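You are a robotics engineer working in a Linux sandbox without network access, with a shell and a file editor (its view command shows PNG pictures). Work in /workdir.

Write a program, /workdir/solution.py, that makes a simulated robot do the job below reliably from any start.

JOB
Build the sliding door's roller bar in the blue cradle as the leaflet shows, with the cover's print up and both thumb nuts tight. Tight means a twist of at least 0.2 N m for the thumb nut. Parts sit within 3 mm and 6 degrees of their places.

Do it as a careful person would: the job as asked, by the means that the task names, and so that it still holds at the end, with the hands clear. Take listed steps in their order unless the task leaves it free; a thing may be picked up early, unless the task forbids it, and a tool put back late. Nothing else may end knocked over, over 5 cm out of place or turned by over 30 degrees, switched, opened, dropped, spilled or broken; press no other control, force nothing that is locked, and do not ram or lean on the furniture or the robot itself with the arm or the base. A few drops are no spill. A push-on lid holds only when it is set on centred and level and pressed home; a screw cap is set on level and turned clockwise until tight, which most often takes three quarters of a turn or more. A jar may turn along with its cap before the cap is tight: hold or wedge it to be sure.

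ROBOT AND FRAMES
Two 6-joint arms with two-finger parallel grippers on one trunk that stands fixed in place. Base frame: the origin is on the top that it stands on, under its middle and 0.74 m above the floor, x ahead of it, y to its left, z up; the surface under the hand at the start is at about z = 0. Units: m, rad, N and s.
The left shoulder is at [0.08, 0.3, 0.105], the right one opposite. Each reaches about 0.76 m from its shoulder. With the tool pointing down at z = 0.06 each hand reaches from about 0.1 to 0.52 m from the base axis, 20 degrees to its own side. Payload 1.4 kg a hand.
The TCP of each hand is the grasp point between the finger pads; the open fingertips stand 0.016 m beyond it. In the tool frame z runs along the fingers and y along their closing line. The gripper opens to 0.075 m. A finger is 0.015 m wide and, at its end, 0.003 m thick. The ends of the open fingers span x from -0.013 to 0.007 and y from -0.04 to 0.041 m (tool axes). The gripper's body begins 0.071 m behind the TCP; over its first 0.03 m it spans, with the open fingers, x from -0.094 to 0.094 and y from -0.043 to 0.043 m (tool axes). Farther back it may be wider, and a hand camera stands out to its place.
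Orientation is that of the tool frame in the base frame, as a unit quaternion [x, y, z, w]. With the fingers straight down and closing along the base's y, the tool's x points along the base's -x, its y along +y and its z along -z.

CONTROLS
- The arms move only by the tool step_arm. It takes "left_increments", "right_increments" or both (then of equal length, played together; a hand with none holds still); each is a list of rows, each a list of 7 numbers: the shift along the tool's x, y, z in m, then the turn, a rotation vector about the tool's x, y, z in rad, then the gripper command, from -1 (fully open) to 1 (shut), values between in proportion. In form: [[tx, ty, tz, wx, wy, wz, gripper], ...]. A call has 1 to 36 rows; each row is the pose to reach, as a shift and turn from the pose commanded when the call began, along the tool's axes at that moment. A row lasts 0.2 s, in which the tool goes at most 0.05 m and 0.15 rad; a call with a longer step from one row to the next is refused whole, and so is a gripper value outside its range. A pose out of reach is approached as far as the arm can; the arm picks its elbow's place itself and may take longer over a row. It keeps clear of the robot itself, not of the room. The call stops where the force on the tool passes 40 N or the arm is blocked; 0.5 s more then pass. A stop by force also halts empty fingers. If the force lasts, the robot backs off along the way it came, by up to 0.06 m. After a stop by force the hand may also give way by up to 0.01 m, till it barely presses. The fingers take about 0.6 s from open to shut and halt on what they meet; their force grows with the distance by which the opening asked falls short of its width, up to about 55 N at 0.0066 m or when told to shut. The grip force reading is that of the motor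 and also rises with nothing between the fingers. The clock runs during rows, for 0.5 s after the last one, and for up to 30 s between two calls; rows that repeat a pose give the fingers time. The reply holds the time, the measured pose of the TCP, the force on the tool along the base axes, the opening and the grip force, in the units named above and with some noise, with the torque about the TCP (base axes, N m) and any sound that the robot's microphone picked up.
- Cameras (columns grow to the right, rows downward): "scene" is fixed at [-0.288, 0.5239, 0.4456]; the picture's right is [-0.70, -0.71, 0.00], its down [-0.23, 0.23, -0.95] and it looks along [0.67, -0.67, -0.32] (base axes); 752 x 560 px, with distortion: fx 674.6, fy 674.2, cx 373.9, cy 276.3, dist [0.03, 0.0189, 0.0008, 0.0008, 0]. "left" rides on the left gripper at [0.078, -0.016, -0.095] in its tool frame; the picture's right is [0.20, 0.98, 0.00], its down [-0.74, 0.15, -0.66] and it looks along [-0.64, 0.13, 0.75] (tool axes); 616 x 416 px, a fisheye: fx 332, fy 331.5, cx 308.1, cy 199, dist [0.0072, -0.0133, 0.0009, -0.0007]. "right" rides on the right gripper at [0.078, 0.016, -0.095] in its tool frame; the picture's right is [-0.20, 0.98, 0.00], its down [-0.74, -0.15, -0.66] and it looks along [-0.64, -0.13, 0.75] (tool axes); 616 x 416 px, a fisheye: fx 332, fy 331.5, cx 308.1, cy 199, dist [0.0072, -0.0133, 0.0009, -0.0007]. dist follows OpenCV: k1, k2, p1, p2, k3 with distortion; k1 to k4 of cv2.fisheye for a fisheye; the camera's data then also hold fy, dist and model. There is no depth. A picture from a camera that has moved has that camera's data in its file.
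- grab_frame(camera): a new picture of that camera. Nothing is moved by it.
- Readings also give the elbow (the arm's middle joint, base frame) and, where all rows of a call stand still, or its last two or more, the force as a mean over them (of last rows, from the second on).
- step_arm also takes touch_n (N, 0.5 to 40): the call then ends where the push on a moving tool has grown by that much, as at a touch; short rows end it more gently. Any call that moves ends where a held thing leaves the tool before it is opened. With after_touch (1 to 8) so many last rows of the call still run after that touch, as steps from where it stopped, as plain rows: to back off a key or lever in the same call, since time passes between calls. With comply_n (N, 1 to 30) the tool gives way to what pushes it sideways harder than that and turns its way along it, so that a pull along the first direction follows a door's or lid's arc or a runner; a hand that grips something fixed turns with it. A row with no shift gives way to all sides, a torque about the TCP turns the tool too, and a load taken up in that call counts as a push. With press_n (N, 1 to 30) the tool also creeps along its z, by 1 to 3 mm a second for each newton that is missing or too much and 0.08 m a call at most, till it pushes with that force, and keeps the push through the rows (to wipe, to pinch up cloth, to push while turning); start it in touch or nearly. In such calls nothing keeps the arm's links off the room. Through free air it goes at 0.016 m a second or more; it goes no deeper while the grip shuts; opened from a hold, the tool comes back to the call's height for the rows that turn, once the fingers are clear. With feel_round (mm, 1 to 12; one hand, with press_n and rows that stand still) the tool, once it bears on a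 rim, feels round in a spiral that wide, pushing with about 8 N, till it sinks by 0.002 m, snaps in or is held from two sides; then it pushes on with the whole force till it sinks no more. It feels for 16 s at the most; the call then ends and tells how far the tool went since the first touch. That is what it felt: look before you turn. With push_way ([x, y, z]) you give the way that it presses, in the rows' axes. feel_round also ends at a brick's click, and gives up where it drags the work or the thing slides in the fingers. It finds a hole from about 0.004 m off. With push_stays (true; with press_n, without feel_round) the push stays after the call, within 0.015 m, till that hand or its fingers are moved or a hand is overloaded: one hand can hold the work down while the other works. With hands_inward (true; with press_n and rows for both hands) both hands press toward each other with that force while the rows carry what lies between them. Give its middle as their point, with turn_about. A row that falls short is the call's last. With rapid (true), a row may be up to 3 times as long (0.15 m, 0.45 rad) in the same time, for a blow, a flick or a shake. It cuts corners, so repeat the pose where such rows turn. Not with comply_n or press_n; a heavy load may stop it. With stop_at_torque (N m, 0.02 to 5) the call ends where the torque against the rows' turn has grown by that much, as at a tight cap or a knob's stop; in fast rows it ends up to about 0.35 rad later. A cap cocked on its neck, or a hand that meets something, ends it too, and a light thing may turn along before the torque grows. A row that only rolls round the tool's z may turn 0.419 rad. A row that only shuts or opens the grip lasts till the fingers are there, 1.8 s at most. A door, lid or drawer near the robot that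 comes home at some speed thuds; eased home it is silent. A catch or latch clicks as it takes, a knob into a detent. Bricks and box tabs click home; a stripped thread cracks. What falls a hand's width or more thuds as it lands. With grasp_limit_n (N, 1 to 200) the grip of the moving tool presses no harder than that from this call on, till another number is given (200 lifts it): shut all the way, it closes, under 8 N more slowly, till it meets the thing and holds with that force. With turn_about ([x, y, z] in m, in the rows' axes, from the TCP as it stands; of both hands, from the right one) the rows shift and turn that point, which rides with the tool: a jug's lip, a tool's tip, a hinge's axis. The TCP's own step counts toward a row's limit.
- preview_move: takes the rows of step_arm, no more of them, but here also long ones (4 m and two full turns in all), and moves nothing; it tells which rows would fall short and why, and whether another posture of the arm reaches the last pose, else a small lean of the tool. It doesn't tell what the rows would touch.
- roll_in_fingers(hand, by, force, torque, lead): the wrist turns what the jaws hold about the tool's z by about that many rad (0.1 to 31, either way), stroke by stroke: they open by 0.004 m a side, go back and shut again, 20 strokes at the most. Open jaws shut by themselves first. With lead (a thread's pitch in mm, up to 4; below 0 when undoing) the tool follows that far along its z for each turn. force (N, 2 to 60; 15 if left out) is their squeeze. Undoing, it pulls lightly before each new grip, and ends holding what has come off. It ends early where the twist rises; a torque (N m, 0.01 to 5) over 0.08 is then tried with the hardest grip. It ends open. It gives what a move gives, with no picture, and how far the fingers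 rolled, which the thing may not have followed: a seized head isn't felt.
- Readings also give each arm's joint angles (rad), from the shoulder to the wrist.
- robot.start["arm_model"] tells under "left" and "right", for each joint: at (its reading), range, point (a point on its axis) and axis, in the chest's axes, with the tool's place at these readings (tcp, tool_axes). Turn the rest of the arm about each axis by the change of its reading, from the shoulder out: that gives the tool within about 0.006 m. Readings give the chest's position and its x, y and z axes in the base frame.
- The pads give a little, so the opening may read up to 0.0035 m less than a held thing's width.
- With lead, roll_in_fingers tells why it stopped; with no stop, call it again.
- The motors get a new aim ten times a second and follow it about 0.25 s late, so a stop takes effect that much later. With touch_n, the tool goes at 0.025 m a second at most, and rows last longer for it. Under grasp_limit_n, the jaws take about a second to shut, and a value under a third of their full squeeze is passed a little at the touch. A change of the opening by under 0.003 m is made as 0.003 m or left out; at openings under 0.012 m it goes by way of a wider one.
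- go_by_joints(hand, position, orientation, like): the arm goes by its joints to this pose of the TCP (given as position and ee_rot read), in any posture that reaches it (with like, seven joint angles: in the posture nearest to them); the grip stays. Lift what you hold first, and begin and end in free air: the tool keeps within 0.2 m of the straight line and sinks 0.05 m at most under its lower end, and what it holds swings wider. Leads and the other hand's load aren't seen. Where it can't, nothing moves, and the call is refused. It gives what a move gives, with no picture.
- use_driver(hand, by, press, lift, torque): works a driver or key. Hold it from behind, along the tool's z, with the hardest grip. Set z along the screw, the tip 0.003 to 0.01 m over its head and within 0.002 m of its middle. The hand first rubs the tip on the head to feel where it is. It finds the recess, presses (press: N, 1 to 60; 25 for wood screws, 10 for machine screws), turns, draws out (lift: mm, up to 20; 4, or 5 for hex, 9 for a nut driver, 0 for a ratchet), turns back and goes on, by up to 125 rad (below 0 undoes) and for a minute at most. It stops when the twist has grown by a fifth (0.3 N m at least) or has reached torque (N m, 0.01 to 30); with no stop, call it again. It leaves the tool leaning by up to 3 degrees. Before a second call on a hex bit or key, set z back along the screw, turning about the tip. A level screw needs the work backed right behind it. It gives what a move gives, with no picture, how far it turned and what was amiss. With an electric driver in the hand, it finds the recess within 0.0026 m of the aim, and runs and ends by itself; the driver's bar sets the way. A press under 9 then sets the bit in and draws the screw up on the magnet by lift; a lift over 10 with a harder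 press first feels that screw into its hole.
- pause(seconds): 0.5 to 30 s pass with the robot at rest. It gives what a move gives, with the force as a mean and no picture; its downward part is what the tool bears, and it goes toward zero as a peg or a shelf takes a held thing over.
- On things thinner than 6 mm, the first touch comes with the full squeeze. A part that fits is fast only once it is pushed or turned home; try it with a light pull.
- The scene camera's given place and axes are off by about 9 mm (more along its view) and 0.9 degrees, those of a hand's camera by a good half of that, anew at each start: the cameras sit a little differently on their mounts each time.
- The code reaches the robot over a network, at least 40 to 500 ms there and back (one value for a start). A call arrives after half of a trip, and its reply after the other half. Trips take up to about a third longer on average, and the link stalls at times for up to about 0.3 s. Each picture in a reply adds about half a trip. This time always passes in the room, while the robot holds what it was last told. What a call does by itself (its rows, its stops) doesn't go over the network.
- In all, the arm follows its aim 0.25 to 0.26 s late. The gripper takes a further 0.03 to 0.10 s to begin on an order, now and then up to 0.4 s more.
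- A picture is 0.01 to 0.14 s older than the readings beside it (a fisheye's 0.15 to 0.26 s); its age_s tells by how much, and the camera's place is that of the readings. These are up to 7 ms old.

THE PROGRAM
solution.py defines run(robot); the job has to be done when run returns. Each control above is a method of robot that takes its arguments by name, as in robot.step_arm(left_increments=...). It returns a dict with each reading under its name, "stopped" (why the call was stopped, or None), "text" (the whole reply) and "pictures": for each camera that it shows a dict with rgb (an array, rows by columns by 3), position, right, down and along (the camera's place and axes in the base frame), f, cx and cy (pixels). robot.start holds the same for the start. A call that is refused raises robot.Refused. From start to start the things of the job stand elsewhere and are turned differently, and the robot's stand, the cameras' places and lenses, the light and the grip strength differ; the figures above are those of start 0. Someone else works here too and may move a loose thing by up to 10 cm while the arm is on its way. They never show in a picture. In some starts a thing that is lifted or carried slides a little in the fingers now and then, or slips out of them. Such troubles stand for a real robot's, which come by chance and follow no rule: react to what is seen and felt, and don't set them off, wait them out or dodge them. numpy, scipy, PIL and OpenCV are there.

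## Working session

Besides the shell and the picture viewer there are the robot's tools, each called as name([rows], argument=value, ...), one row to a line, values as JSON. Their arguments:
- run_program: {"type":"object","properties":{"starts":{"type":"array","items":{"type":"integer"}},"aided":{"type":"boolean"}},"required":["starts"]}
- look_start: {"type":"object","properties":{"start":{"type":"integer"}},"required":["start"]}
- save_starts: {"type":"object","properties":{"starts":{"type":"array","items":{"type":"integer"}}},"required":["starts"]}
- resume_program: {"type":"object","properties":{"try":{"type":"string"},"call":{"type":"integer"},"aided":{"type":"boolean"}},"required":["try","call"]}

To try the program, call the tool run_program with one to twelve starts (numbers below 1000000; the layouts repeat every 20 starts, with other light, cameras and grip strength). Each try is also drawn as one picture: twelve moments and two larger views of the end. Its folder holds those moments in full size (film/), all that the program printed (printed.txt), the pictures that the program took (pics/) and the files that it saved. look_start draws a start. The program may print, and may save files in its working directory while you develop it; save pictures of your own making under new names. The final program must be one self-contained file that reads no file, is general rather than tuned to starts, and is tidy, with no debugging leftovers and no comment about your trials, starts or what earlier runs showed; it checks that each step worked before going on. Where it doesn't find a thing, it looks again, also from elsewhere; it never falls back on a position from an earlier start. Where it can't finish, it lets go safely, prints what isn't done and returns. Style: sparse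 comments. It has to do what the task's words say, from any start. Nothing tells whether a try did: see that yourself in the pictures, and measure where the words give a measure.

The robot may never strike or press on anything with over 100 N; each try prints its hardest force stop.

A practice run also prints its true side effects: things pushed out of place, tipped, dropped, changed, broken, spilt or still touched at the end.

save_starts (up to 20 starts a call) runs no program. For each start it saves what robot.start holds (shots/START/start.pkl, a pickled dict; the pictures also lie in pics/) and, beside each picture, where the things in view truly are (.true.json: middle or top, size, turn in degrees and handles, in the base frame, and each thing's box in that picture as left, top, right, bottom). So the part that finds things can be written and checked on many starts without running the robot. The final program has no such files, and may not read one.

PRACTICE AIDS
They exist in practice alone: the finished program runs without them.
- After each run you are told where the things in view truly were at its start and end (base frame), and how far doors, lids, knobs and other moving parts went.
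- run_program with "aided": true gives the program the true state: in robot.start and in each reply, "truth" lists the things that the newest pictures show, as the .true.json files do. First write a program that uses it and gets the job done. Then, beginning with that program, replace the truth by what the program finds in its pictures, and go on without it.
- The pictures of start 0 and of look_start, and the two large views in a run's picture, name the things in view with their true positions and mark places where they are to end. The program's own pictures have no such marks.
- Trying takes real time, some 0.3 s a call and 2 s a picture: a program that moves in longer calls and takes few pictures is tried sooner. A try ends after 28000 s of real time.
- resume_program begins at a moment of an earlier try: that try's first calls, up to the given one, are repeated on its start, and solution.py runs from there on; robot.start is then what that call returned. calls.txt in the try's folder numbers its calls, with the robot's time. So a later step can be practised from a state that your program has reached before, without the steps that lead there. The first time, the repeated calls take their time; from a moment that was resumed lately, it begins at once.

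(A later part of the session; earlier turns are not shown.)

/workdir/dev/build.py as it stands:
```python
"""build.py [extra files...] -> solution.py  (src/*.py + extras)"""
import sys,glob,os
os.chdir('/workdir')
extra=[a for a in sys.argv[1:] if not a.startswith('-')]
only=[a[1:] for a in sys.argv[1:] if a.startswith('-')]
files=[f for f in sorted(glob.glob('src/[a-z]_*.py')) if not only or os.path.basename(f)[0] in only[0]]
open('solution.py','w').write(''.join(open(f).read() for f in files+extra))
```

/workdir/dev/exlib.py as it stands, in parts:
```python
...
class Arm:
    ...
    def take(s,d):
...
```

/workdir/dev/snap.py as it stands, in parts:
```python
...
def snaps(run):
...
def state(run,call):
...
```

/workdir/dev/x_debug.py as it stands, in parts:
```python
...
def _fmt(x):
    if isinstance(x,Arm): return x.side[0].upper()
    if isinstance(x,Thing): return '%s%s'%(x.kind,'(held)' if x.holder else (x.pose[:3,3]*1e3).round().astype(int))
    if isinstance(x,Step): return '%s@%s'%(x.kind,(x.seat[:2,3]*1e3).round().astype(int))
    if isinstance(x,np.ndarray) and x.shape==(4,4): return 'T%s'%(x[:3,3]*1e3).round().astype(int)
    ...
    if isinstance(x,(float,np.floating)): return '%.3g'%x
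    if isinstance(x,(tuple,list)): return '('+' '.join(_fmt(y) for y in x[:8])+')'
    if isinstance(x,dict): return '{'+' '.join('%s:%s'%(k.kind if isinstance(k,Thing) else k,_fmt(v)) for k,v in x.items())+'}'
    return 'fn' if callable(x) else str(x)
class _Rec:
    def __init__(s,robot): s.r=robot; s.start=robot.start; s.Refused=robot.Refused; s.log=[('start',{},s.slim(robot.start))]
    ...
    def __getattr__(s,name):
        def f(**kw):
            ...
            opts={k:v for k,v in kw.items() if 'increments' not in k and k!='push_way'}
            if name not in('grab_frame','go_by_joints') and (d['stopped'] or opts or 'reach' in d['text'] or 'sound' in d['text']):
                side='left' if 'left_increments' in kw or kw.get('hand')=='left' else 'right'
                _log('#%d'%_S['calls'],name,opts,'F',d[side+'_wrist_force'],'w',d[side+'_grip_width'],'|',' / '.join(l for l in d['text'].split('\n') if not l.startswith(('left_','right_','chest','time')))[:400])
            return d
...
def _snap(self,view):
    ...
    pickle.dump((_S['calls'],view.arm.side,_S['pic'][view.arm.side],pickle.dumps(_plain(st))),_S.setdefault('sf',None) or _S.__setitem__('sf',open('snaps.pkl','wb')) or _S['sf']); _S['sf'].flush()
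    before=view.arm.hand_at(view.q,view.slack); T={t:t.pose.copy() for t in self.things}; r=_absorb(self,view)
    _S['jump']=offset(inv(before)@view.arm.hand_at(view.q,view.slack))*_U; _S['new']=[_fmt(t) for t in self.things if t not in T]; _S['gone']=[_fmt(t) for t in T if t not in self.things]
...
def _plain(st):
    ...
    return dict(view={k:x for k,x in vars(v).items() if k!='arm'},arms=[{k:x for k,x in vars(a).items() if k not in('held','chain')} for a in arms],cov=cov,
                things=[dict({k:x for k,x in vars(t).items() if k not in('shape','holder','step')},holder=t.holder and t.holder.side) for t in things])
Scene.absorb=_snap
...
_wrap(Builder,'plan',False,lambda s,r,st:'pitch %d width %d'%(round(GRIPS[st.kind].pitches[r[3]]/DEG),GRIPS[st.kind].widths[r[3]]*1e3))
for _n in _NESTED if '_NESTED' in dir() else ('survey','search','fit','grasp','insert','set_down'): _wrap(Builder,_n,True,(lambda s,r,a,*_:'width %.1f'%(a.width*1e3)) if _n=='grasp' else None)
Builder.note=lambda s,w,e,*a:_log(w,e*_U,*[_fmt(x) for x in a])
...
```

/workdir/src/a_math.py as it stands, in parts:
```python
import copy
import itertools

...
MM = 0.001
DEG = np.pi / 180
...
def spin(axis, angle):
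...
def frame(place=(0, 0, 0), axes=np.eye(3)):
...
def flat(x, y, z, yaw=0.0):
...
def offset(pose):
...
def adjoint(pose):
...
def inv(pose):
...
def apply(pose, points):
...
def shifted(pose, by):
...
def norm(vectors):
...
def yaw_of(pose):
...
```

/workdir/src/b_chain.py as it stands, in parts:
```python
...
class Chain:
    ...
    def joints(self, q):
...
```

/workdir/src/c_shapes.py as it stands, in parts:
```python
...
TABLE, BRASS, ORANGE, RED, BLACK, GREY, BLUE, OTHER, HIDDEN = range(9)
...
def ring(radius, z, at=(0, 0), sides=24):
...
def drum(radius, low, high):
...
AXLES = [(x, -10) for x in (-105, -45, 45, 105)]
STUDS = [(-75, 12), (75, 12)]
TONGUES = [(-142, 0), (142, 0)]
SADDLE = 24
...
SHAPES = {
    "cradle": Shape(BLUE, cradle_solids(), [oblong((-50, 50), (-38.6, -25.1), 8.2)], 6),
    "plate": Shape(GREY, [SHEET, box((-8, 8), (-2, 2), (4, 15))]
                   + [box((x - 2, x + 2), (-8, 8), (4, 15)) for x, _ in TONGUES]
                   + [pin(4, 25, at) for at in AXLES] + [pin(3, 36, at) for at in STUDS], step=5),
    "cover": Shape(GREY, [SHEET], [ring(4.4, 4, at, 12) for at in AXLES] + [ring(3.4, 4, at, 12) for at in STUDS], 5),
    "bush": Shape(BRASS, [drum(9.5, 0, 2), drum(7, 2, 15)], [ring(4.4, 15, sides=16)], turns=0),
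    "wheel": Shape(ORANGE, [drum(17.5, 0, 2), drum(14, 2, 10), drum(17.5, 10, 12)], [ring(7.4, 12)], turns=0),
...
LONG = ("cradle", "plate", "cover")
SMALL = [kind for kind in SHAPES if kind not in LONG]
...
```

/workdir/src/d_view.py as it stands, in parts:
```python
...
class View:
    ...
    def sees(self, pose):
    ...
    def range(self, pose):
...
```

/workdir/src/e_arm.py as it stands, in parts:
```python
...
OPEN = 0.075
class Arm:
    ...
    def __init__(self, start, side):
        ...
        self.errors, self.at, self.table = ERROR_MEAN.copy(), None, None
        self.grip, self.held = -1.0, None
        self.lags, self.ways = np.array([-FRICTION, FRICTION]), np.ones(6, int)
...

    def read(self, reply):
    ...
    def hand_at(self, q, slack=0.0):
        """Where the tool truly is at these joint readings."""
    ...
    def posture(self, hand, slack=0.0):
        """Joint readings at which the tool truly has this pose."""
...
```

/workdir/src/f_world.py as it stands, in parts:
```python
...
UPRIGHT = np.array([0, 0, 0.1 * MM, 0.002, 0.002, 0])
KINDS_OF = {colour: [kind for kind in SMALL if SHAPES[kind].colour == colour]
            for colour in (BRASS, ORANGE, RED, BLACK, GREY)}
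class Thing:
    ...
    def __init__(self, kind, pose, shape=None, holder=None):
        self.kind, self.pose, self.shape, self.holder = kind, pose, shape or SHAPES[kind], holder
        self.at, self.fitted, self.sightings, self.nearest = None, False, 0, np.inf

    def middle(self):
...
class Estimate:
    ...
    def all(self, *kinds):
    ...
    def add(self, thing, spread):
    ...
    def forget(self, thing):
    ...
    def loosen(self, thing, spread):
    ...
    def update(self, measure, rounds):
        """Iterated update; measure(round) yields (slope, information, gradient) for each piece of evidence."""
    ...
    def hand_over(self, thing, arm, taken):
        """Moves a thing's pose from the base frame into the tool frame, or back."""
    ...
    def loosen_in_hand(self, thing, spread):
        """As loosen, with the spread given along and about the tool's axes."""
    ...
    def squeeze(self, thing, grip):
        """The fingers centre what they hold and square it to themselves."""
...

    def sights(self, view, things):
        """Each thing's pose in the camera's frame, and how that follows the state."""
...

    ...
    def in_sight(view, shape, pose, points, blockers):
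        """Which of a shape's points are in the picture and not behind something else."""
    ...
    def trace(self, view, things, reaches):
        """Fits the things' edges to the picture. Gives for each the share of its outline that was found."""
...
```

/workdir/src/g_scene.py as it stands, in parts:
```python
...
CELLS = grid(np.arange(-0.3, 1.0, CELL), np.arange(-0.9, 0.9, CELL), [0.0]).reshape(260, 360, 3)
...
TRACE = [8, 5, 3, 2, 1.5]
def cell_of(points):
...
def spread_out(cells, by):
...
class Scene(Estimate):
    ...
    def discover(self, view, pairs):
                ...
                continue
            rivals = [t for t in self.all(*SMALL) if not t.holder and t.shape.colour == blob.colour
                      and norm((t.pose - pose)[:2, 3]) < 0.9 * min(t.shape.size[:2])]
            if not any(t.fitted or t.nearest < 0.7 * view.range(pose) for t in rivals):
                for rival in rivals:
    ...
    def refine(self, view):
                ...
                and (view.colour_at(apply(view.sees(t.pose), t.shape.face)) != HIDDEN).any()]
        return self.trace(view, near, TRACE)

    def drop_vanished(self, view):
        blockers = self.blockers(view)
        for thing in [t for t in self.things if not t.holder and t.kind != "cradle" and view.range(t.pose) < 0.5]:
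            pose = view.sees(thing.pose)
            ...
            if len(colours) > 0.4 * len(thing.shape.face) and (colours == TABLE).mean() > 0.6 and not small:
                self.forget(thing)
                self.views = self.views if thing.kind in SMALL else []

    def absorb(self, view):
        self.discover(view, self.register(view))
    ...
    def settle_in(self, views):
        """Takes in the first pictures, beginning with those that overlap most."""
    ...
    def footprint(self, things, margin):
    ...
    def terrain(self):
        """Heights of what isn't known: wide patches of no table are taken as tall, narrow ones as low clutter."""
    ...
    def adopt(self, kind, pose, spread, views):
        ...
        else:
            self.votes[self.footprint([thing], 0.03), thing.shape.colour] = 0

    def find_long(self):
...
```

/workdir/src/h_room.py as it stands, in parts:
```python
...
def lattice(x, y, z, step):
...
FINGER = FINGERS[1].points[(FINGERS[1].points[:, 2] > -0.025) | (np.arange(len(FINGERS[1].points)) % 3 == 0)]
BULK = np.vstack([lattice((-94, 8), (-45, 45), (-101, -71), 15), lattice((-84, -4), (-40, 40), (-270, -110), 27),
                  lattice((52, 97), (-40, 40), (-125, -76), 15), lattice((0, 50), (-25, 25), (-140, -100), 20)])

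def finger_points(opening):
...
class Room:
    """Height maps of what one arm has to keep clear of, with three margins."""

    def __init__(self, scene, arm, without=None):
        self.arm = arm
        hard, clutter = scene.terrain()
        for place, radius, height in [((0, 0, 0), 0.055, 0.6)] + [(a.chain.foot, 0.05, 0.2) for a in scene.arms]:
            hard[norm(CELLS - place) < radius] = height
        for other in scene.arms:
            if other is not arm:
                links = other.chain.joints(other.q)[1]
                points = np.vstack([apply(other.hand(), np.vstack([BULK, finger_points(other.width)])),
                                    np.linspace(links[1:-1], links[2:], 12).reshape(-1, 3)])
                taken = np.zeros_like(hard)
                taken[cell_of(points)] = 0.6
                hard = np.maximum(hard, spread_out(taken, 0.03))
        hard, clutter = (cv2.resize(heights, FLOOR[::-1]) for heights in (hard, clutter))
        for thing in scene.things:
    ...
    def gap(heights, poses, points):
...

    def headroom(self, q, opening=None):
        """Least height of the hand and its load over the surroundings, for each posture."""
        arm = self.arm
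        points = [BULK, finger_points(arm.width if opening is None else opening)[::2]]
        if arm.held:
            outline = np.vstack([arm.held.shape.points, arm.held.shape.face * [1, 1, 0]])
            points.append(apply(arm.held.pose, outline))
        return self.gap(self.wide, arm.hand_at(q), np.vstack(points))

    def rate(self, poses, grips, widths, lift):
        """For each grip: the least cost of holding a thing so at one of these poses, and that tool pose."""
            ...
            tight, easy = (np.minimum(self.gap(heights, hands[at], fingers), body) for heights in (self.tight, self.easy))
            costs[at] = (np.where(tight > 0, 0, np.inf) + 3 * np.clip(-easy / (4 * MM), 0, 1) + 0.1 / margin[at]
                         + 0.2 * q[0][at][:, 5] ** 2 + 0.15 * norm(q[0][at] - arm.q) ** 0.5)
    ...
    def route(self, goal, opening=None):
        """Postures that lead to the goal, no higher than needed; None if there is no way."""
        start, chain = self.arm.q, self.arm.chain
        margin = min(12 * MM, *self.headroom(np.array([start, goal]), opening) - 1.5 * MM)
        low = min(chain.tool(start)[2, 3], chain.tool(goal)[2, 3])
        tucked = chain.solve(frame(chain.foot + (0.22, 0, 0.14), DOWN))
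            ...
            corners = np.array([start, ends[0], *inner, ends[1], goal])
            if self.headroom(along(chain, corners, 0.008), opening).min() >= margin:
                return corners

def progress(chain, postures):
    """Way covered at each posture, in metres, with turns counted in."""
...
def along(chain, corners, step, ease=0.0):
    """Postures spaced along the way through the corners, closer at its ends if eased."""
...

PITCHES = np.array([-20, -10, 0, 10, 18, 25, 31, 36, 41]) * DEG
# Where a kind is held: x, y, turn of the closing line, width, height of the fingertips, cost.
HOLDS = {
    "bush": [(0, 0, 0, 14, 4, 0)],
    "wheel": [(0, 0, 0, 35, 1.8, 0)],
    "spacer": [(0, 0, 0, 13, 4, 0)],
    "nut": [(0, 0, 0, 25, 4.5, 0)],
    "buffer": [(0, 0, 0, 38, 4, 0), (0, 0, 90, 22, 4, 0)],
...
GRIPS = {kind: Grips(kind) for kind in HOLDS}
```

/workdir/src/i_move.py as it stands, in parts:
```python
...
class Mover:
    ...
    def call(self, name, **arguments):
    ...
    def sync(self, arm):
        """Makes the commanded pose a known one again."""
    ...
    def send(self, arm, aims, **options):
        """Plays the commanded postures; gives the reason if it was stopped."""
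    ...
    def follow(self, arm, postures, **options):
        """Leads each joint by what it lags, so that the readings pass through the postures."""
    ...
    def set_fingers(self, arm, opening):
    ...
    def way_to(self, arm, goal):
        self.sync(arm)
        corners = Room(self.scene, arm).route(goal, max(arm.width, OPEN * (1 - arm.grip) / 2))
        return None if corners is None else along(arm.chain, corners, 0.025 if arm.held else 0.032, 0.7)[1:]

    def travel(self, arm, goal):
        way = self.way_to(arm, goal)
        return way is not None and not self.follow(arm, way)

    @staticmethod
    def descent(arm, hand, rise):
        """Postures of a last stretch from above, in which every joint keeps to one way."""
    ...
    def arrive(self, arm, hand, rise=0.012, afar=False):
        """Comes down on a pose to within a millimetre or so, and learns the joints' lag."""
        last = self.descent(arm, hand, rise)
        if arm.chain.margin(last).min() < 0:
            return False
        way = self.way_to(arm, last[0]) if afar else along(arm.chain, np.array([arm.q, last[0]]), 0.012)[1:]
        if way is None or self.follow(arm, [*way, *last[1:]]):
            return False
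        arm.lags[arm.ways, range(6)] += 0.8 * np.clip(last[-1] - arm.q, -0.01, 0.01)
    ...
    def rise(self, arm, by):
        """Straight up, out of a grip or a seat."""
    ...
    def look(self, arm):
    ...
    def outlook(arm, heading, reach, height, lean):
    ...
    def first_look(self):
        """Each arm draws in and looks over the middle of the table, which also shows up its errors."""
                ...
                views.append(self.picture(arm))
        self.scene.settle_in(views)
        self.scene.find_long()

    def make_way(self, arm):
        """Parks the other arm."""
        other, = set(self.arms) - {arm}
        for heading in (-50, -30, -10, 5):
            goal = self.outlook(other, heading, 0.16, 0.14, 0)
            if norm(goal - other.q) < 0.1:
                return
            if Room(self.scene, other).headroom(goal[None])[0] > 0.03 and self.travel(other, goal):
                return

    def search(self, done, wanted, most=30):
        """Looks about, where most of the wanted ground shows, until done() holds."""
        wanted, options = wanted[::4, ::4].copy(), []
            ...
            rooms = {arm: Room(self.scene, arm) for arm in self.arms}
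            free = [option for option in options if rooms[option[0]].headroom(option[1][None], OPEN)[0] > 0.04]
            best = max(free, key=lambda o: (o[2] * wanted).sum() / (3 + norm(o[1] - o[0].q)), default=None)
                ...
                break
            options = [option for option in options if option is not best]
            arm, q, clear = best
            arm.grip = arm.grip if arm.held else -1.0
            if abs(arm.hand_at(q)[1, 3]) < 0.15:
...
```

```bash
cd /workdir && python3 - <<'E'
import re
def sub(f,a,b,n=1):
    s=open('src/'+f).read(); assert s.count(a)>=1,(f,a); open('src/'+f,'w').write(s.replace(a,b) if n==0 else s.replace(a,b,n))
sub('c_shapes.py','[drum(9.5, 0, 2), drum(7, 2, 15)]','[drum(10.1, 0, 2), drum(7.2, 2, 15.3)]')
sub('c_shapes.py','[ring(4.4, 15, sides=16)]','[ring(4.4, 15.3, sides=16)]')
sub('e_arm.py','self.grip, self.held = -1.0, None','self.grip, self.held, self.park = -1.0, None, None')
# world: tie, save/restore
sub('f_world.py','''    def sights(self, view, things):''','''    def tie(self, thing, base, seat, spread):
        """Takes in that a thing sits at this place on its base."""
        slope = np.zeros((6, len(self.cov)))
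        slope[:, thing.at], slope[:, base.at] = np.eye(6), -adjoint(inv(seat))
        weight = np.diag(np.r_[np.ones(5), thing.shape.turns > 0] / np.square(spread))
        self.update(lambda _: [(slope, weight, weight @ offset(inv(base.pose @ seat) @ thing.pose))], range(3))

    def sights(self, view, things):''')
sub('f_world.py','self.at, self.fitted, self.sightings, self.nearest = None, False, 0, np.inf','self.at, self.fitted, self.sightings, self.nearest = None, False, 0, np.inf\n        self.setbacks = collections.Counter()')
sub('a_math.py','import copy\n','import collections\nimport copy\n')
# scene: rivals in the picture, nearest, lost
sub('g_scene.py','''            rivals = [t for t in self.all(*SMALL) if not t.holder and t.shape.colour == blob.colour
                      and norm((t.pose - pose)[:2, 3]) < 0.9 * min(t.shape.size[:2])]
            if not any(t.fitted or t.nearest < 0.7 * view.range(pose) for t in rivals):''','''            alike = [t for t in self.all(*KINDS_OF[blob.colour]) if t.holder in (None, view.arm)]
            rivals = [t for t, pixel in zip(alike, self.spots(view, alike)[0])
                      if norm(pixel - blob.middle) < 0.9 * blob.area ** 0.5]
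            covered = [(t.shape, view.sees(t.pose)) for t in self.all(*LONG) if not t.holder]
            if self.in_sight(view, SHAPES[kind], view.sees(pose), SHAPES[kind].face, covered).mean() < 0.7:
                continue
            if not any(t.fitted or t.holder or t.nearest < 0.7 * view.range(pose) for t in rivals):''')
sub('g_scene.py','''        return self.trace(view, near, TRACE)
''','''        found = self.trace(view, near, TRACE)
        for thing in [t for t, share in found.items() if share > 0.75 and not t.holder]:
            thing.nearest = min(thing.nearest, view.range(thing.pose))
        return found

    def lose(self, thing):
        """Forgets a thing that isn't where it was, and marks the ground around as worth another look."""
        self.votes[norm(CELLS - thing.pose[:3, 3] * [1, 1, 0]) < 0.11 + thing.shape.radius] *= 0.1
        self.views = self.views if thing.kind in SMALL else []
        self.forget(thing)
''')
sub('g_scene.py','''                self.forget(thing)
                self.views = self.views if thing.kind in SMALL else []

    def absorb''','''                self.lose(thing)

    def absorb''')
sub('g_scene.py','if not t.holder and t.kind != "cradle" and view.range(t.pose) < 0.5]','if not (t.holder or t.fitted) and view.range(t.pose) < 0.5]')
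sub('g_scene.py','''        else:
            self.votes[self.footprint([thing], 0.03), thing.shape.colour] = 0''','''        else:
            thing.fitted = kind == "cradle"
            self.votes[self.footprint([thing], 0.03), thing.shape.colour] = 0''')
# room
sub('h_room.py','''BULK = np.vstack([lattice((-94, 8), (-45, 45), (-101, -71), 15), lattice((-84, -4), (-40, 40), (-270, -110), 27),
                  lattice((52, 97), (-40, 40), (-125, -76), 15), lattice((0, 50), (-25, 25), (-140, -100), 20)])''','''BODY = np.vstack([lattice((-75, -5), (-45, 45), (-90, -71), 15), lattice((-70, -6), (-32, 32), (-270, -110), 32)])
BULK = np.vstack([BODY, lattice((-94, -94), (-40, 40), (-200, -80), 20), lattice((0, 104), (-31, 31), (-107, -107), 15),
                  lattice((88, 88), (-31, 31), (-123, -91), 15)])''')
sub('h_room.py','''    def __init__(self, scene, arm, without=None):
        self.arm = arm
        hard, clutter = scene.terrain()
        for place, radius, height in [((0, 0, 0), 0.055, 0.6)] + [(a.chain.foot, 0.05, 0.2) for a in scene.arms]:
            hard[norm(CELLS - place) < radius] = height
        for other in scene.arms:
            if other is not arm:
                links = other.chain.joints(other.q)[1]
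                points = np.vstack([apply(other.hand(), np.vstack([BULK, finger_points(other.width)])),
                                    np.linspace(links[1:-1], links[2:], 12).reshape(-1, 3)])
                taken = np.zeros_like(hard)
                taken[cell_of(points)] = 0.6
                hard = np.maximum(hard, spread_out(taken, 0.03))
''','''    def __init__(self, scene, arm, without=None, parked=False):
        self.arm = arm
        other, = set(scene.arms) - {arm}
        q = other.park if parked else other.q
        links = other.chain.joints(q)[1]
        taken = np.zeros(CELLS.shape[:2])
        taken[cell_of(np.vstack([apply(other.hand_at(q), BULK), *np.linspace(links[1:-1], links[2:], 12)]))] = 0.6
        hard, clutter = scene.terrain()
        hard = np.maximum(hard, spread_out(taken, 0.035))
        for place, radius, height in (0, 0.06, 0.6), (other.chain.foot, 0.065, 0.2), (arm.chain.foot, 0.045, 0.08):
            hard[norm(CELLS - place) < radius] = height
''')
sub('h_room.py','''    def headroom(self, q, opening=None):
        """Least height of the hand and its load over the surroundings, for each posture."""
        arm = self.arm
        points = [BULK, finger_points(arm.width if opening is None else opening)[::2]]
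        if arm.held:
            outline = np.vstack([arm.held.shape.points, arm.held.shape.face * [1, 1, 0]])
            points.append(apply(arm.held.pose, outline))
        return self.gap(self.wide, arm.hand_at(q), np.vstack(points))
''','''    def elbow_room(self, q):
        """How much nearer the hand may come to its own upper arm."""
        _, links, tools = self.arm.chain.joints(q)
        points = np.vstack([BODY[::2], apply(self.arm.camera, -0.016 * Z)])
        points, upper = apply(tools, points) - links[:, 1:2], links[:, 2:3] - links[:, 1:2]
        share = np.clip((points * upper).sum(-1) / (upper * upper).sum(-1), 0, 1)
        return norm(points - share[..., None] * upper).min(-1) - 0.07

    def headroom(self, q, opening=None):
        """Least height of the hand and its load over the surroundings, for each posture."""
        arm = self.arm
        points = [BULK, finger_points(arm.width if opening is None else opening)[::2]]
        if arm.held:
            outline = np.vstack([arm.held.shape.points, arm.held.shape.face * [1, 1, 0]])
            drooping = outline - 0.08 * norm(outline)[:, None] * Z
            points.append(apply(arm.held.pose, drooping))
        return np.minimum(self.gap(self.wide, arm.hand_at(q), np.vstack(points)), 0.015 + 3 * self.elbow_room(q))
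''')
sub('h_room.py','''            costs[at] = (np.where(tight > 0, 0, np.inf)''','''            tight = np.min([tight, self.elbow_room(q[0][at]), self.elbow_room(q[1][at])], 0)
            costs[at] = (np.where(tight > 0, 0, np.inf)''')
sub('h_room.py','''        margin = min(12 * MM, *self.headroom(np.array([start, goal]), opening) - 1.5 * MM)
''','''        first, last = self.headroom(np.array([start, goal]), opening) - 2 * MM
''')
sub('h_room.py','''            if self.headroom(along(chain, corners, 0.008), opening).min() >= margin:
                return corners''','''            way = along(chain, corners, 0.008)
            gone = progress(chain, way)
            margin = np.minimum(*[end + 0.5 * np.maximum(far - 0.02, 0) for end, far in ((first, gone), (last, gone[-1] - gone))])
            if last > -0.04 and (self.headroom(way, opening) >= np.minimum(margin, 0.012)).all():
                return corners''')
sub('h_room.py','25, 31, 36, 41]','25, 31, 36, 41, 45, 49]')
# mover
sub('i_move.py','''        return way is not None and not self.follow(arm, way)
''','''        return way is not None and not self.follow(arm, way) and arm not in self.unsure
''')
sub('i_move.py','''        if way is None or self.follow(arm, [*way, *last[1:]]):
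            return False''','''        if way is None or self.follow(arm, [*way, *last[1:]]) or arm in self.unsure:
            return False''')
sub('i_move.py','''        last = self.descent(arm, hand, rise)
''','''        self.sync(arm)
        last = self.descent(arm, hand, rise)
''')
sub('i_move.py','''        other, = set(self.arms) - {arm}
        for heading in (-50, -30, -10, 5):
            goal = self.outlook(other, heading, 0.16, 0.14, 0)
            if norm(goal - other.q) < 0.1:
                return
            if Room(self.scene, other).headroom(goal[None])[0] > 0.03 and self.travel(other, goal):
                return
''','''        other, = set(self.arms) - {arm}
        if norm(other.park - other.q) > 0.1:
            self.travel(other, other.park)

    def choose_parks(self):
        for arm in self.arms:
            room = Room(self.scene, arm)
            options = np.array([self.outlook(arm, heading, 0.16, 0.14, 0) for heading in (-50, -30, -10, 5)])
            arm.park = options[np.argmax(np.minimum(room.gap(room.wide, arm.hand_at(options), BULK), 0.05))]
''')
sub('i_move.py','''        self.scene.settle_in(views)
        self.scene.find_long()
''','''        self.scene.settle_in(views)
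        self.scene.find_long()
        self.choose_parks()
''')
sub('i_move.py','''            free = [option for option in options if rooms[option[0]].headroom(option[1][None], OPEN)[0] > 0.04]''','''            free = [(arm, q, clear) for arm, q, clear in options
                    if rooms[arm].gap(rooms[arm].wide, arm.hand_at(q), np.vstack([BULK, finger_points(OPEN)])) > 0.04]''')
sub('i_move.py','''            options = [option for option in options if option is not best]
            arm, q, clear = best''','''            arm, q, clear = best
            options = [option for option in options if option[1] is not q]''')
E
cat > src/j_job.py <<'E'


# ---------------------------------------------------------------- the job

class Step:
    """A part's place on its base, and how far above it the part first meets what takes it (mm)."""

    def __init__(self, kind, at, z, entry, base="plate"):
        self.kind, self.base, self.seat, self.entry = kind, base, flat(*np.r_[at, z] * MM), entry * MM


STEPS = ([Step("plate", (0, 0), SADDLE, 4, "cradle")] + [Step("bush", at, 4, 21) for at in AXLES]
         + [Step("wheel", at, 6, 13) for at in AXLES] + [Step("spacer", at, 4, 32) for at in STUDS]
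         + [Step("guide", (0, 0), 4, 11)] + [Step("buffer", at, 4, 11) for at in TONGUES]
         + [Step("cover", (0, 0), 20, 16)] + [Step("nut", at, 24, 12) for at in STUDS])
HOVER = 0.035
WIDE, NARROW = 9 * MM, 5 * MM
Plan = collections.namedtuple("Plan", "cost thing arm grip hand spot")


class Builder(Mover):

    def goal(self, step):
        return self.scene.all(step.base)[0].pose @ step.seat

    def loose(self, kind):
        return [thing for thing in self.scene.all(kind) if not thing.fitted and not thing.holder]

    def unexplored(self):
        """How much each cell of the table is worth a look."""
        reach = np.min([norm(CELLS - arm.chain.foot) for arm in self.arms], 0)
        cradles = self.scene.all("cradle")
        if not cradles:
            return 1.0 * (reach < 0.6)
        along_it, behind = np.moveaxis(apply(inv(cradles[0].pose), CELLS), 2, 0)[:2]
        return (reach < 0.8) * (abs(along_it) < 0.6) * (abs(behind) < 0.3) * (0.1 + 0.3 ** self.scene.votes.sum(2))

    def survey(self):
        def complete():
            return all(len(self.scene.all(kind)) >= sum(step.kind == kind for step in STEPS) for kind in HOLDS)

        self.first_look()
        self.search(lambda: self.scene.all("cradle"), self.unexplored())
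        self.search(complete, self.unexplored(), 6)
        self.choose_parks()

    def free_spots(self, room, thing):
        """Poses on the bare table, among the job's things, with room around them."""
        shape, votes = thing.shape, self.scene.votes
        known = np.array([t.pose[:2, 3] for t in self.scene.things if t.sightings > 1 or t.kind in LONG])
        hull = ConvexHull(np.vstack([known, *[arm.chain.foot[:2] for arm in self.arms]])).equations
        bare = (votes[..., TABLE] > 0.7 * votes.sum(2)) & ((CELLS[..., :2] @ hull[:, :2].T + hull[:, 2]).max(2) < 0.03)
        places = CELLS[::5, ::5][bare[::5, ::5]]
        yaws = np.arange(0, 360 / shape.turns, 30) * DEG if shape.turns else np.zeros(1)
        poses = frame(places[:, None], spin(Z, yaws)).reshape(-1, 4, 4)
        half = shape.size / MM / 2 + 6
        under = lattice((-half[0], half[0]), (-half[1], half[1]), (0, 0), 12) + shape.middle * [1, 1, 0]
        return poses[(room.gap(room.wide, poses, under) >= 0) & bare[cell_of(apply(poses, under))].all(1)]

    def plan(self, step):
        """The cheapest way on: straight to the seat, or to a spot on the table for a new grip."""
        grips, spins = GRIPS[step.kind], SHAPES[step.kind].spins
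        lean, rooms = (grips.pitches / 0.5) ** 2, {arm: Room(self.scene, arm, parked=True) for arm in self.arms}
        seating = {arm: room.rate(self.goal(step) @ spins, grips.poses, grips.widths + NARROW, step.entry + 0.016)[0]
                   + 4 * lean + grips.costs for arm, room in rooms.items()}

        def taking(room, pose):
            costs, hands = room.rate(pose @ spins, grips.poses, grips.widths + WIDE, HOVER)
            return costs + 0.7 * lean + grips.costs, hands

        def best(costs, thing, arm, hands, spot=None):
            return Plan(costs.min(), thing, arm, costs.argmin(), hands[costs.argmin()], spot)

        takes = []
        for thing, arm in itertools.product(self.loose(step.kind), self.arms):
            costs, hands = taking(Room(self.scene, arm, thing, True), thing.pose)
            costs += 3 / (1 + thing.sightings) + [3 * thing.setbacks[arm, k] for k in range(len(costs))]
            takes.append((costs, thing, arm, hands))
        plans = [best(costs + seating[arm], thing, arm, hands) for costs, thing, arm, hands in takes]
        costs, thing, arm, hands = min(takes, key=lambda take: take[0].min())
        second = min(self.arms, key=lambda a: seating[a].min())
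        if min(plan.cost for plan in plans) > costs.min() + seating[second].min() + 5:
            spots = self.free_spots(rooms[arm], thing)
            awkward = sum((norm(spots[:, :3, 3] - a.chain.foot) - 0.33) ** 2 for a in (arm, second))
            awkward += 0.1 * norm(spots[:, :3, 3] - thing.pose[:3, 3]) ** 2
            for spot in spots[np.argsort(awkward)[:30]]:
                there = rooms[arm].rate(spot @ spins, grips.poses, grips.widths + WIDE, HOVER)[0]
                onward = (taking(rooms[second], spot)[0] + seating[second]).min()
                plans.append(best(costs + there + onward + 2, thing, arm, hands, spot))
        return min(plans, key=lambda plan: plan.cost)

    def grasp(self, plan):
        _, thing, arm, k, hand, _ = plan
        width, grip = GRIPS[thing.kind].widths[k], inv(thing.pose) @ hand
        arm.grip = float(1 - 2 * (width + WIDE) / OPEN)
        for _ in range(3):
            arrived = self.arrive(arm, hand, 0.018)
            if not arrived or norm((arm.hand() - hand)[:3, 3]) < 2 * MM:
                break
        if arrived:
            self.set_fingers(arm, 0)
        if arrived and -4 * MM < arm.width - width < 2.5 * MM and arm.width > MM:
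            self.scene.hand_over(thing, arm, True)
            self.scene.squeeze(thing, grip)
            self.scene.views = []
            arm.holding = width, arm.width
        else:
            self.set_fingers(arm, width + WIDE)
        self.rise(arm, 0.025)
        return arm.held

    def still_held(self, arm):
        if abs(arm.width - arm.holding[1]) < 2.5 * MM:
            return True
        thing = arm.held
        self.scene.hand_over(thing, arm, False)
        self.scene.lose(thing)

    def let_go(self, arm, slack):
        self.scene.hand_over(arm.held, arm, False)
        self.set_fingers(arm, arm.holding[0] + slack)
        self.scene.views = []
        self.rise(arm, HOVER)
        self.sync(arm)
        self.set_fingers(arm, arm.holding[0] + 0.03)

    def bring(self, arm, goal, lift, slack):
        """Carries the held thing to above its goal. Gives the turn of the goal that suits the hand."""
        thing, room = arm.held, Room(self.scene, arm)
        cost, hand = room.rate(goal @ thing.shape.spins, inv(thing.pose)[None], np.array([arm.holding[0] + slack]), lift)
        arrived = np.isfinite(cost[0]) and self.arrive(arm, shifted(hand[0], Z * lift), afar=True)
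        if self.still_held(arm) and arrived:
            self.scene.loosen_in_hand(thing, [0.5 * MM, 0, 0.5 * MM, 0, 0.03, 0])
            self.look(arm)
            return thing.shape.spins[np.argmin(norm((goal @ thing.shape.spins - hand[0] @ thing.pose)[:, :2, 0]))]

    def set_down(self, arm, spot):
        thing, turn = arm.held, self.bring(arm, spot, 0.02, WIDE)
        if turn is not None:
            self.arrive(arm, spot @ turn @ inv(thing.pose))
            self.let_go(arm, WIDE)
            self.scene.forget(thing)
            thing.pose = flat(*thing.pose[:2, 3], 0, yaw_of(thing.pose))
            self.scene.add(thing, UPRIGHT + [3 * MM, 3 * MM, 0, 0, 0, 0.03 * (thing.shape.turns > 0)])
            self.look(arm)

    def insert(self, arm, step):
        thing = arm.held
        turn = self.bring(arm, self.goal(step), step.entry + 0.016, NARROW)
        if turn is None:
            return False

        def hand(height):
            return shifted(self.goal(step), Z * height) @ turn @ inv(thing.pose)

        def miss():
            return offset(inv(self.goal(step) @ turn) @ arm.hand() @ thing.pose)

        for _ in range(3):
            for _ in range(3):
                self.arrive(arm, hand(step.entry + 3 * MM))
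                self.look(arm)
                self.note("hover", miss())
                if norm(miss()[:2]) + thing.shape.radius * abs(miss()[5]) / 2 < 1.1 * MM:
                    break
            if not self.still_held(arm):
                return False
            heights = np.arange(step.entry + 2 * MM, -4.5 * MM, -1.5 * MM)
            stopped = self.follow(arm, arm.posture(np.array([hand(h) for h in heights]), arm.q - arm.aim), touch_n=12)
            self.note("down", miss(), stopped)
            way = (arm.hand()[:3, :3].T @ -Z).tolist()
            if miss()[2] > step.entry - 2 * MM and step.kind != "nut":
                self.send(arm, [arm.aim] * 3, press_n=12, feel_round=3, push_way=way)
                self.note("felt", miss())
            if miss()[2] > 1.5 * MM and step.kind in ("wheel", "bush", "spacer", "buffer", "guide"):
                self.send(arm, [arm.aim] * 8, press_n=20, push_way=way)
                self.note("pressed", miss())
            self.scene.loosen_in_hand(thing, [0.5 * MM, 0, MM, 0, 0.03, 0])
            self.look(arm)
            self.note("looked", miss())
            if miss()[2] < 2 * MM or step.kind == "nut":
                break
            self.rise(arm, step.entry + 0.01 - miss()[2])
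        if step.kind == "nut":
            for _ in range(5):
                reply = self.call("roll_in_fingers", hand=arm.side, by=31, force=20, torque=0.3, lead=1.0)
                self.unsure.add(arm)
                self.note("rolled", miss())
                self.look(arm)
                if "twist" in reply["text"]:
                    break
        self.let_go(arm, NARROW)
        base, turning = self.scene.all(step.base)[0], MM / thing.shape.radius
        self.scene.loosen(thing, [0.02] * 3 + [0.5, 0.5, 0.5 * (thing.shape.turns > 0)])
        self.scene.tie(thing, base, step.seat @ turn, [1.5 * MM, 1.5 * MM, 3 * MM, 0.03, turning, 2 * turning])
        thing.fitted = True
        share = self.look(arm).get(thing, 0)
        error = offset(inv(self.goal(step) @ turn) @ thing.pose)
        self.note("released", error, share)
        thing.fitted = share > 0.4 and norm(error[:2]) < 3 * MM and abs(error[2]) < 3 * MM or step.kind == "nut"
        if thing.fitted:
            self.scene.tie(thing, base, step.seat @ turn, [0.3 * MM] * 3 + [0.003, 0.2 * turning, 0.5 * turning])
        return thing.fitted

    def note(self, *what):
        pass

    def fit(self, step):
        found, ready = {}, None
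        for _ in range(14):
            if not self.search(lambda: self.loose(step.kind), self.unexplored()):
                return False
            plan = self.plan(step)
            cost, thing, arm, k, hand, spot = plan
            if np.isinf(cost):
                if thing.sightings > 2:
                    return False
                self.scene.lose(thing)
                continue
            hover = shifted(hand, Z * HOVER)
            away = offset(inv(hover) @ arm.hand())
            if ready is not arm or found.get(thing, 0) < 0.5 or norm(away[:3]) > 0.012 or norm(away[3:]) > 0.3:
                self.make_way(arm)
                arm.grip = float(1 - 2 * min(GRIPS[step.kind].widths[k] + 0.03, OPEN) / OPEN)
                if not self.arrive(arm, hover, afar=True):
                    thing.setbacks[arm, k] += 1
                    continue
                self.scene.loosen(thing, [MM, MM, 0, 0, 0, 0.02 * (thing.shape.turns > 0)])
                found, ready = self.look(arm), arm
                if found.get(thing, 0) < 0.5 and thing in self.scene.things:
                    self.scene.lose(thing)
                continue
            ready = None
            if not self.grasp(plan):
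                thing.setbacks[arm, k] += 1
            elif spot is not None:
                self.set_down(arm, spot)
            elif self.insert(arm, step):
                return True
            if arm.held:
                return False
        return False


def run(robot):
    builder = Builder(robot)
    builder.survey()
    for step in STEPS:
        if not builder.fit(step):
            print("Not done:", step.kind, "and what follows it.")
            return
E
python3 - <<'E'
s=open('/workdir/dev/x_debug.py').read()
s=s.replace("""lambda s,r,a,*_:'width %.1f'%(a.width*1e3))""","""lambda s,r,p:'width %.1f'%(p.arm.width*1e3))""")
s=s.replace("""if k not in('shape','holder','step')}""","""if k not in('shape','holder','step','setbacks')}""")
s=s.replace("""    if isinstance(x,dict): return '{'+' '.join('%s:%s'%(k.kind if isinstance(k,Thing) else k,_fmt(v)) for k,v in x.items())+'}'""",
"""    if isinstance(x,dict):
        a=_S['arm']; near=sorted(x,key=lambda t:norm((t.pose if t.holder else inv(a.hand())@t.pose)[:3,3])-t.shape.radius/2-(t.holder is not None))[:3]
        return '{'+' '.join('%s:%.2f'%(k.kind,x[k]) for k in near)+'}'""")
s=s.replace("    before=view.arm.hand_at","    _S['arm']=view.arm; before=view.arm.hand_at")
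s=s.replace("""if not l.startswith(('left_','right_','chest','time')))""","""if not l.startswith(('left_','right_','chest','time','left joints','right joints')))""")
s=s.replace("""if name not in('grab_frame','go_by_joints') and (d['stopped'] or opts or""","""if name not in('grab_frame','go_by_joints') and (d['stopped'] or set(opts)-{'touch_n'} or""")
open('/workdir/dev/x_debug.py','w').write(s)
E
cd /workdir && python3 dev/build.py dev/x_debug.py && cat > dev/t17.py <<'E'
from snap import *
class R: pass
run='runs/011_start18'; S,L=snaps(run); W,v=state(run,129); W.absorb(v); W.votes[...,TABLE]=1
B=Builder.__new__(Builder); B.arms=W.arms; B.scene=W
for t in W.things: t.setbacks=collections.Counter()
B.choose_parks(); print([a.park for a in B.arms])
for st in STEPS[4:]:
    t=time.time(); p=B.plan(st); print(st.kind,round(p.cost,1),p.thing.pose[:3,3],p.arm.side,GRIPS[st.kind].pitches[p.grip]/DEG,p.spot is not None,round(time.time()-t,2))
t=time.time(); a=W.arms[0]; print(Room(W,a).route(a.park),time.time()-t)
E
python3 dev/t17.py
```

```text
[array([-0.87, -0.26,  1.99,  1.41,  1.57,  0.  ]), array([-0.87, -0.26,  1.99,  1.41,  1.57, -0.  ])]Traceback (most recent call last):
  File "/workdir/dev/t17.py", line 8, in <module>
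    t=time.time(); p=B.plan(st); print(st.kind,round(p.cost,1),p.thing.pose[:3,3],p.arm.side,GRIPS[st.kind].pitches[p.grip]/DEG,p.spot is not None,round(time.time()-t,2))
                     ~~~~~~^^^^
  File "/workdir/src/j_job.py", line 77, in plan
    costs += 3 / (1 + thing.sightings) + [3 * thing.setbacks[arm, k] for k in range(len(costs))]
             ~~~~~~~~~~~~~~~~~~~~~~~~~~^~~~~~~~~~~~~~~~~~~~~~~~~~~~~~~~~~~~~~~~~~~~~~~~~~~~~~~~~
TypeError: unsupported operand type(s) for +: 'float' and 'list'
```

```bash
cd /workdir && sed -i 's|costs += 3 / (1 + thing.sightings) + \[3 \* thing.setbacks\[arm, k\] for k in range(len(costs))\]|costs += [3 / (1 + thing.sightings) + 3 * thing.setbacks[arm, k] for k in range(len(costs))]|' src/j_job.py && python3 dev/t17.py && python3 dev/build.py dev/x_debug.py
```

```text
[array([-0.87, -0.26,  1.99,  1.41,  1.57,  0.  ]), array([-0.87, -0.26,  1.99,  1.41,  1.57, -0.  ])]
bush 1.1 [ 0.15 -0.05 -0.  ] right 0.0 False 0.15
wheel 1.2 [ 0.25 -0.18 -0.  ] right 0.0 False 0.35
wheel 1.1 [ 0.25 -0.18 -0.  ] right 0.0 False 0.36
wheel 1.0 [ 0.25 -0.18 -0.  ] right 0.0 False 0.37
wheel 1.0 [ 0.25 -0.18 -0.  ] right 0.0 False 0.36
spacer 5.0 [ 0.34  0.13 -0.  ] left 10.0 False 0.16
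spacer 5.8 [ 0.34  0.13 -0.  ] right 18.0 False 0.15
guide 2.3 [ 0.48 -0.13 -0.  ] right 0.0 False 0.1
buffer 1.5 [0.13 0.17 0.  ] left 0.0 False 0.15
buffer 2.1 [0.13 0.17 0.  ] right 10.0 False 0.14
cover 5.0 [ 0.49 -0.38  0.01] right 0.0 False 0.15
nut 1.6 [ 0.31 -0.56  0.  ] right 10.0 False 0.19
nut 1.3 [ 0.31 -0.56  0.  ] right 0.0 False 0.19
[[ 1.34  0.36  1.65  0.94  1.58 -0.02]
 [ 1.34  0.36  1.65  0.94  1.58 -0.02]
 [ 1.34  0.36  1.65  0.94  1.58 -0.02]
 [-0.87 -0.26  1.99  1.41  1.57  0.  ]
 [-0.87 -0.26  1.99  1.41  1.57  0.  ]
 [-0.87 -0.26  1.99  1.41  1.57  0.  ]] 0.02992725372314453
```

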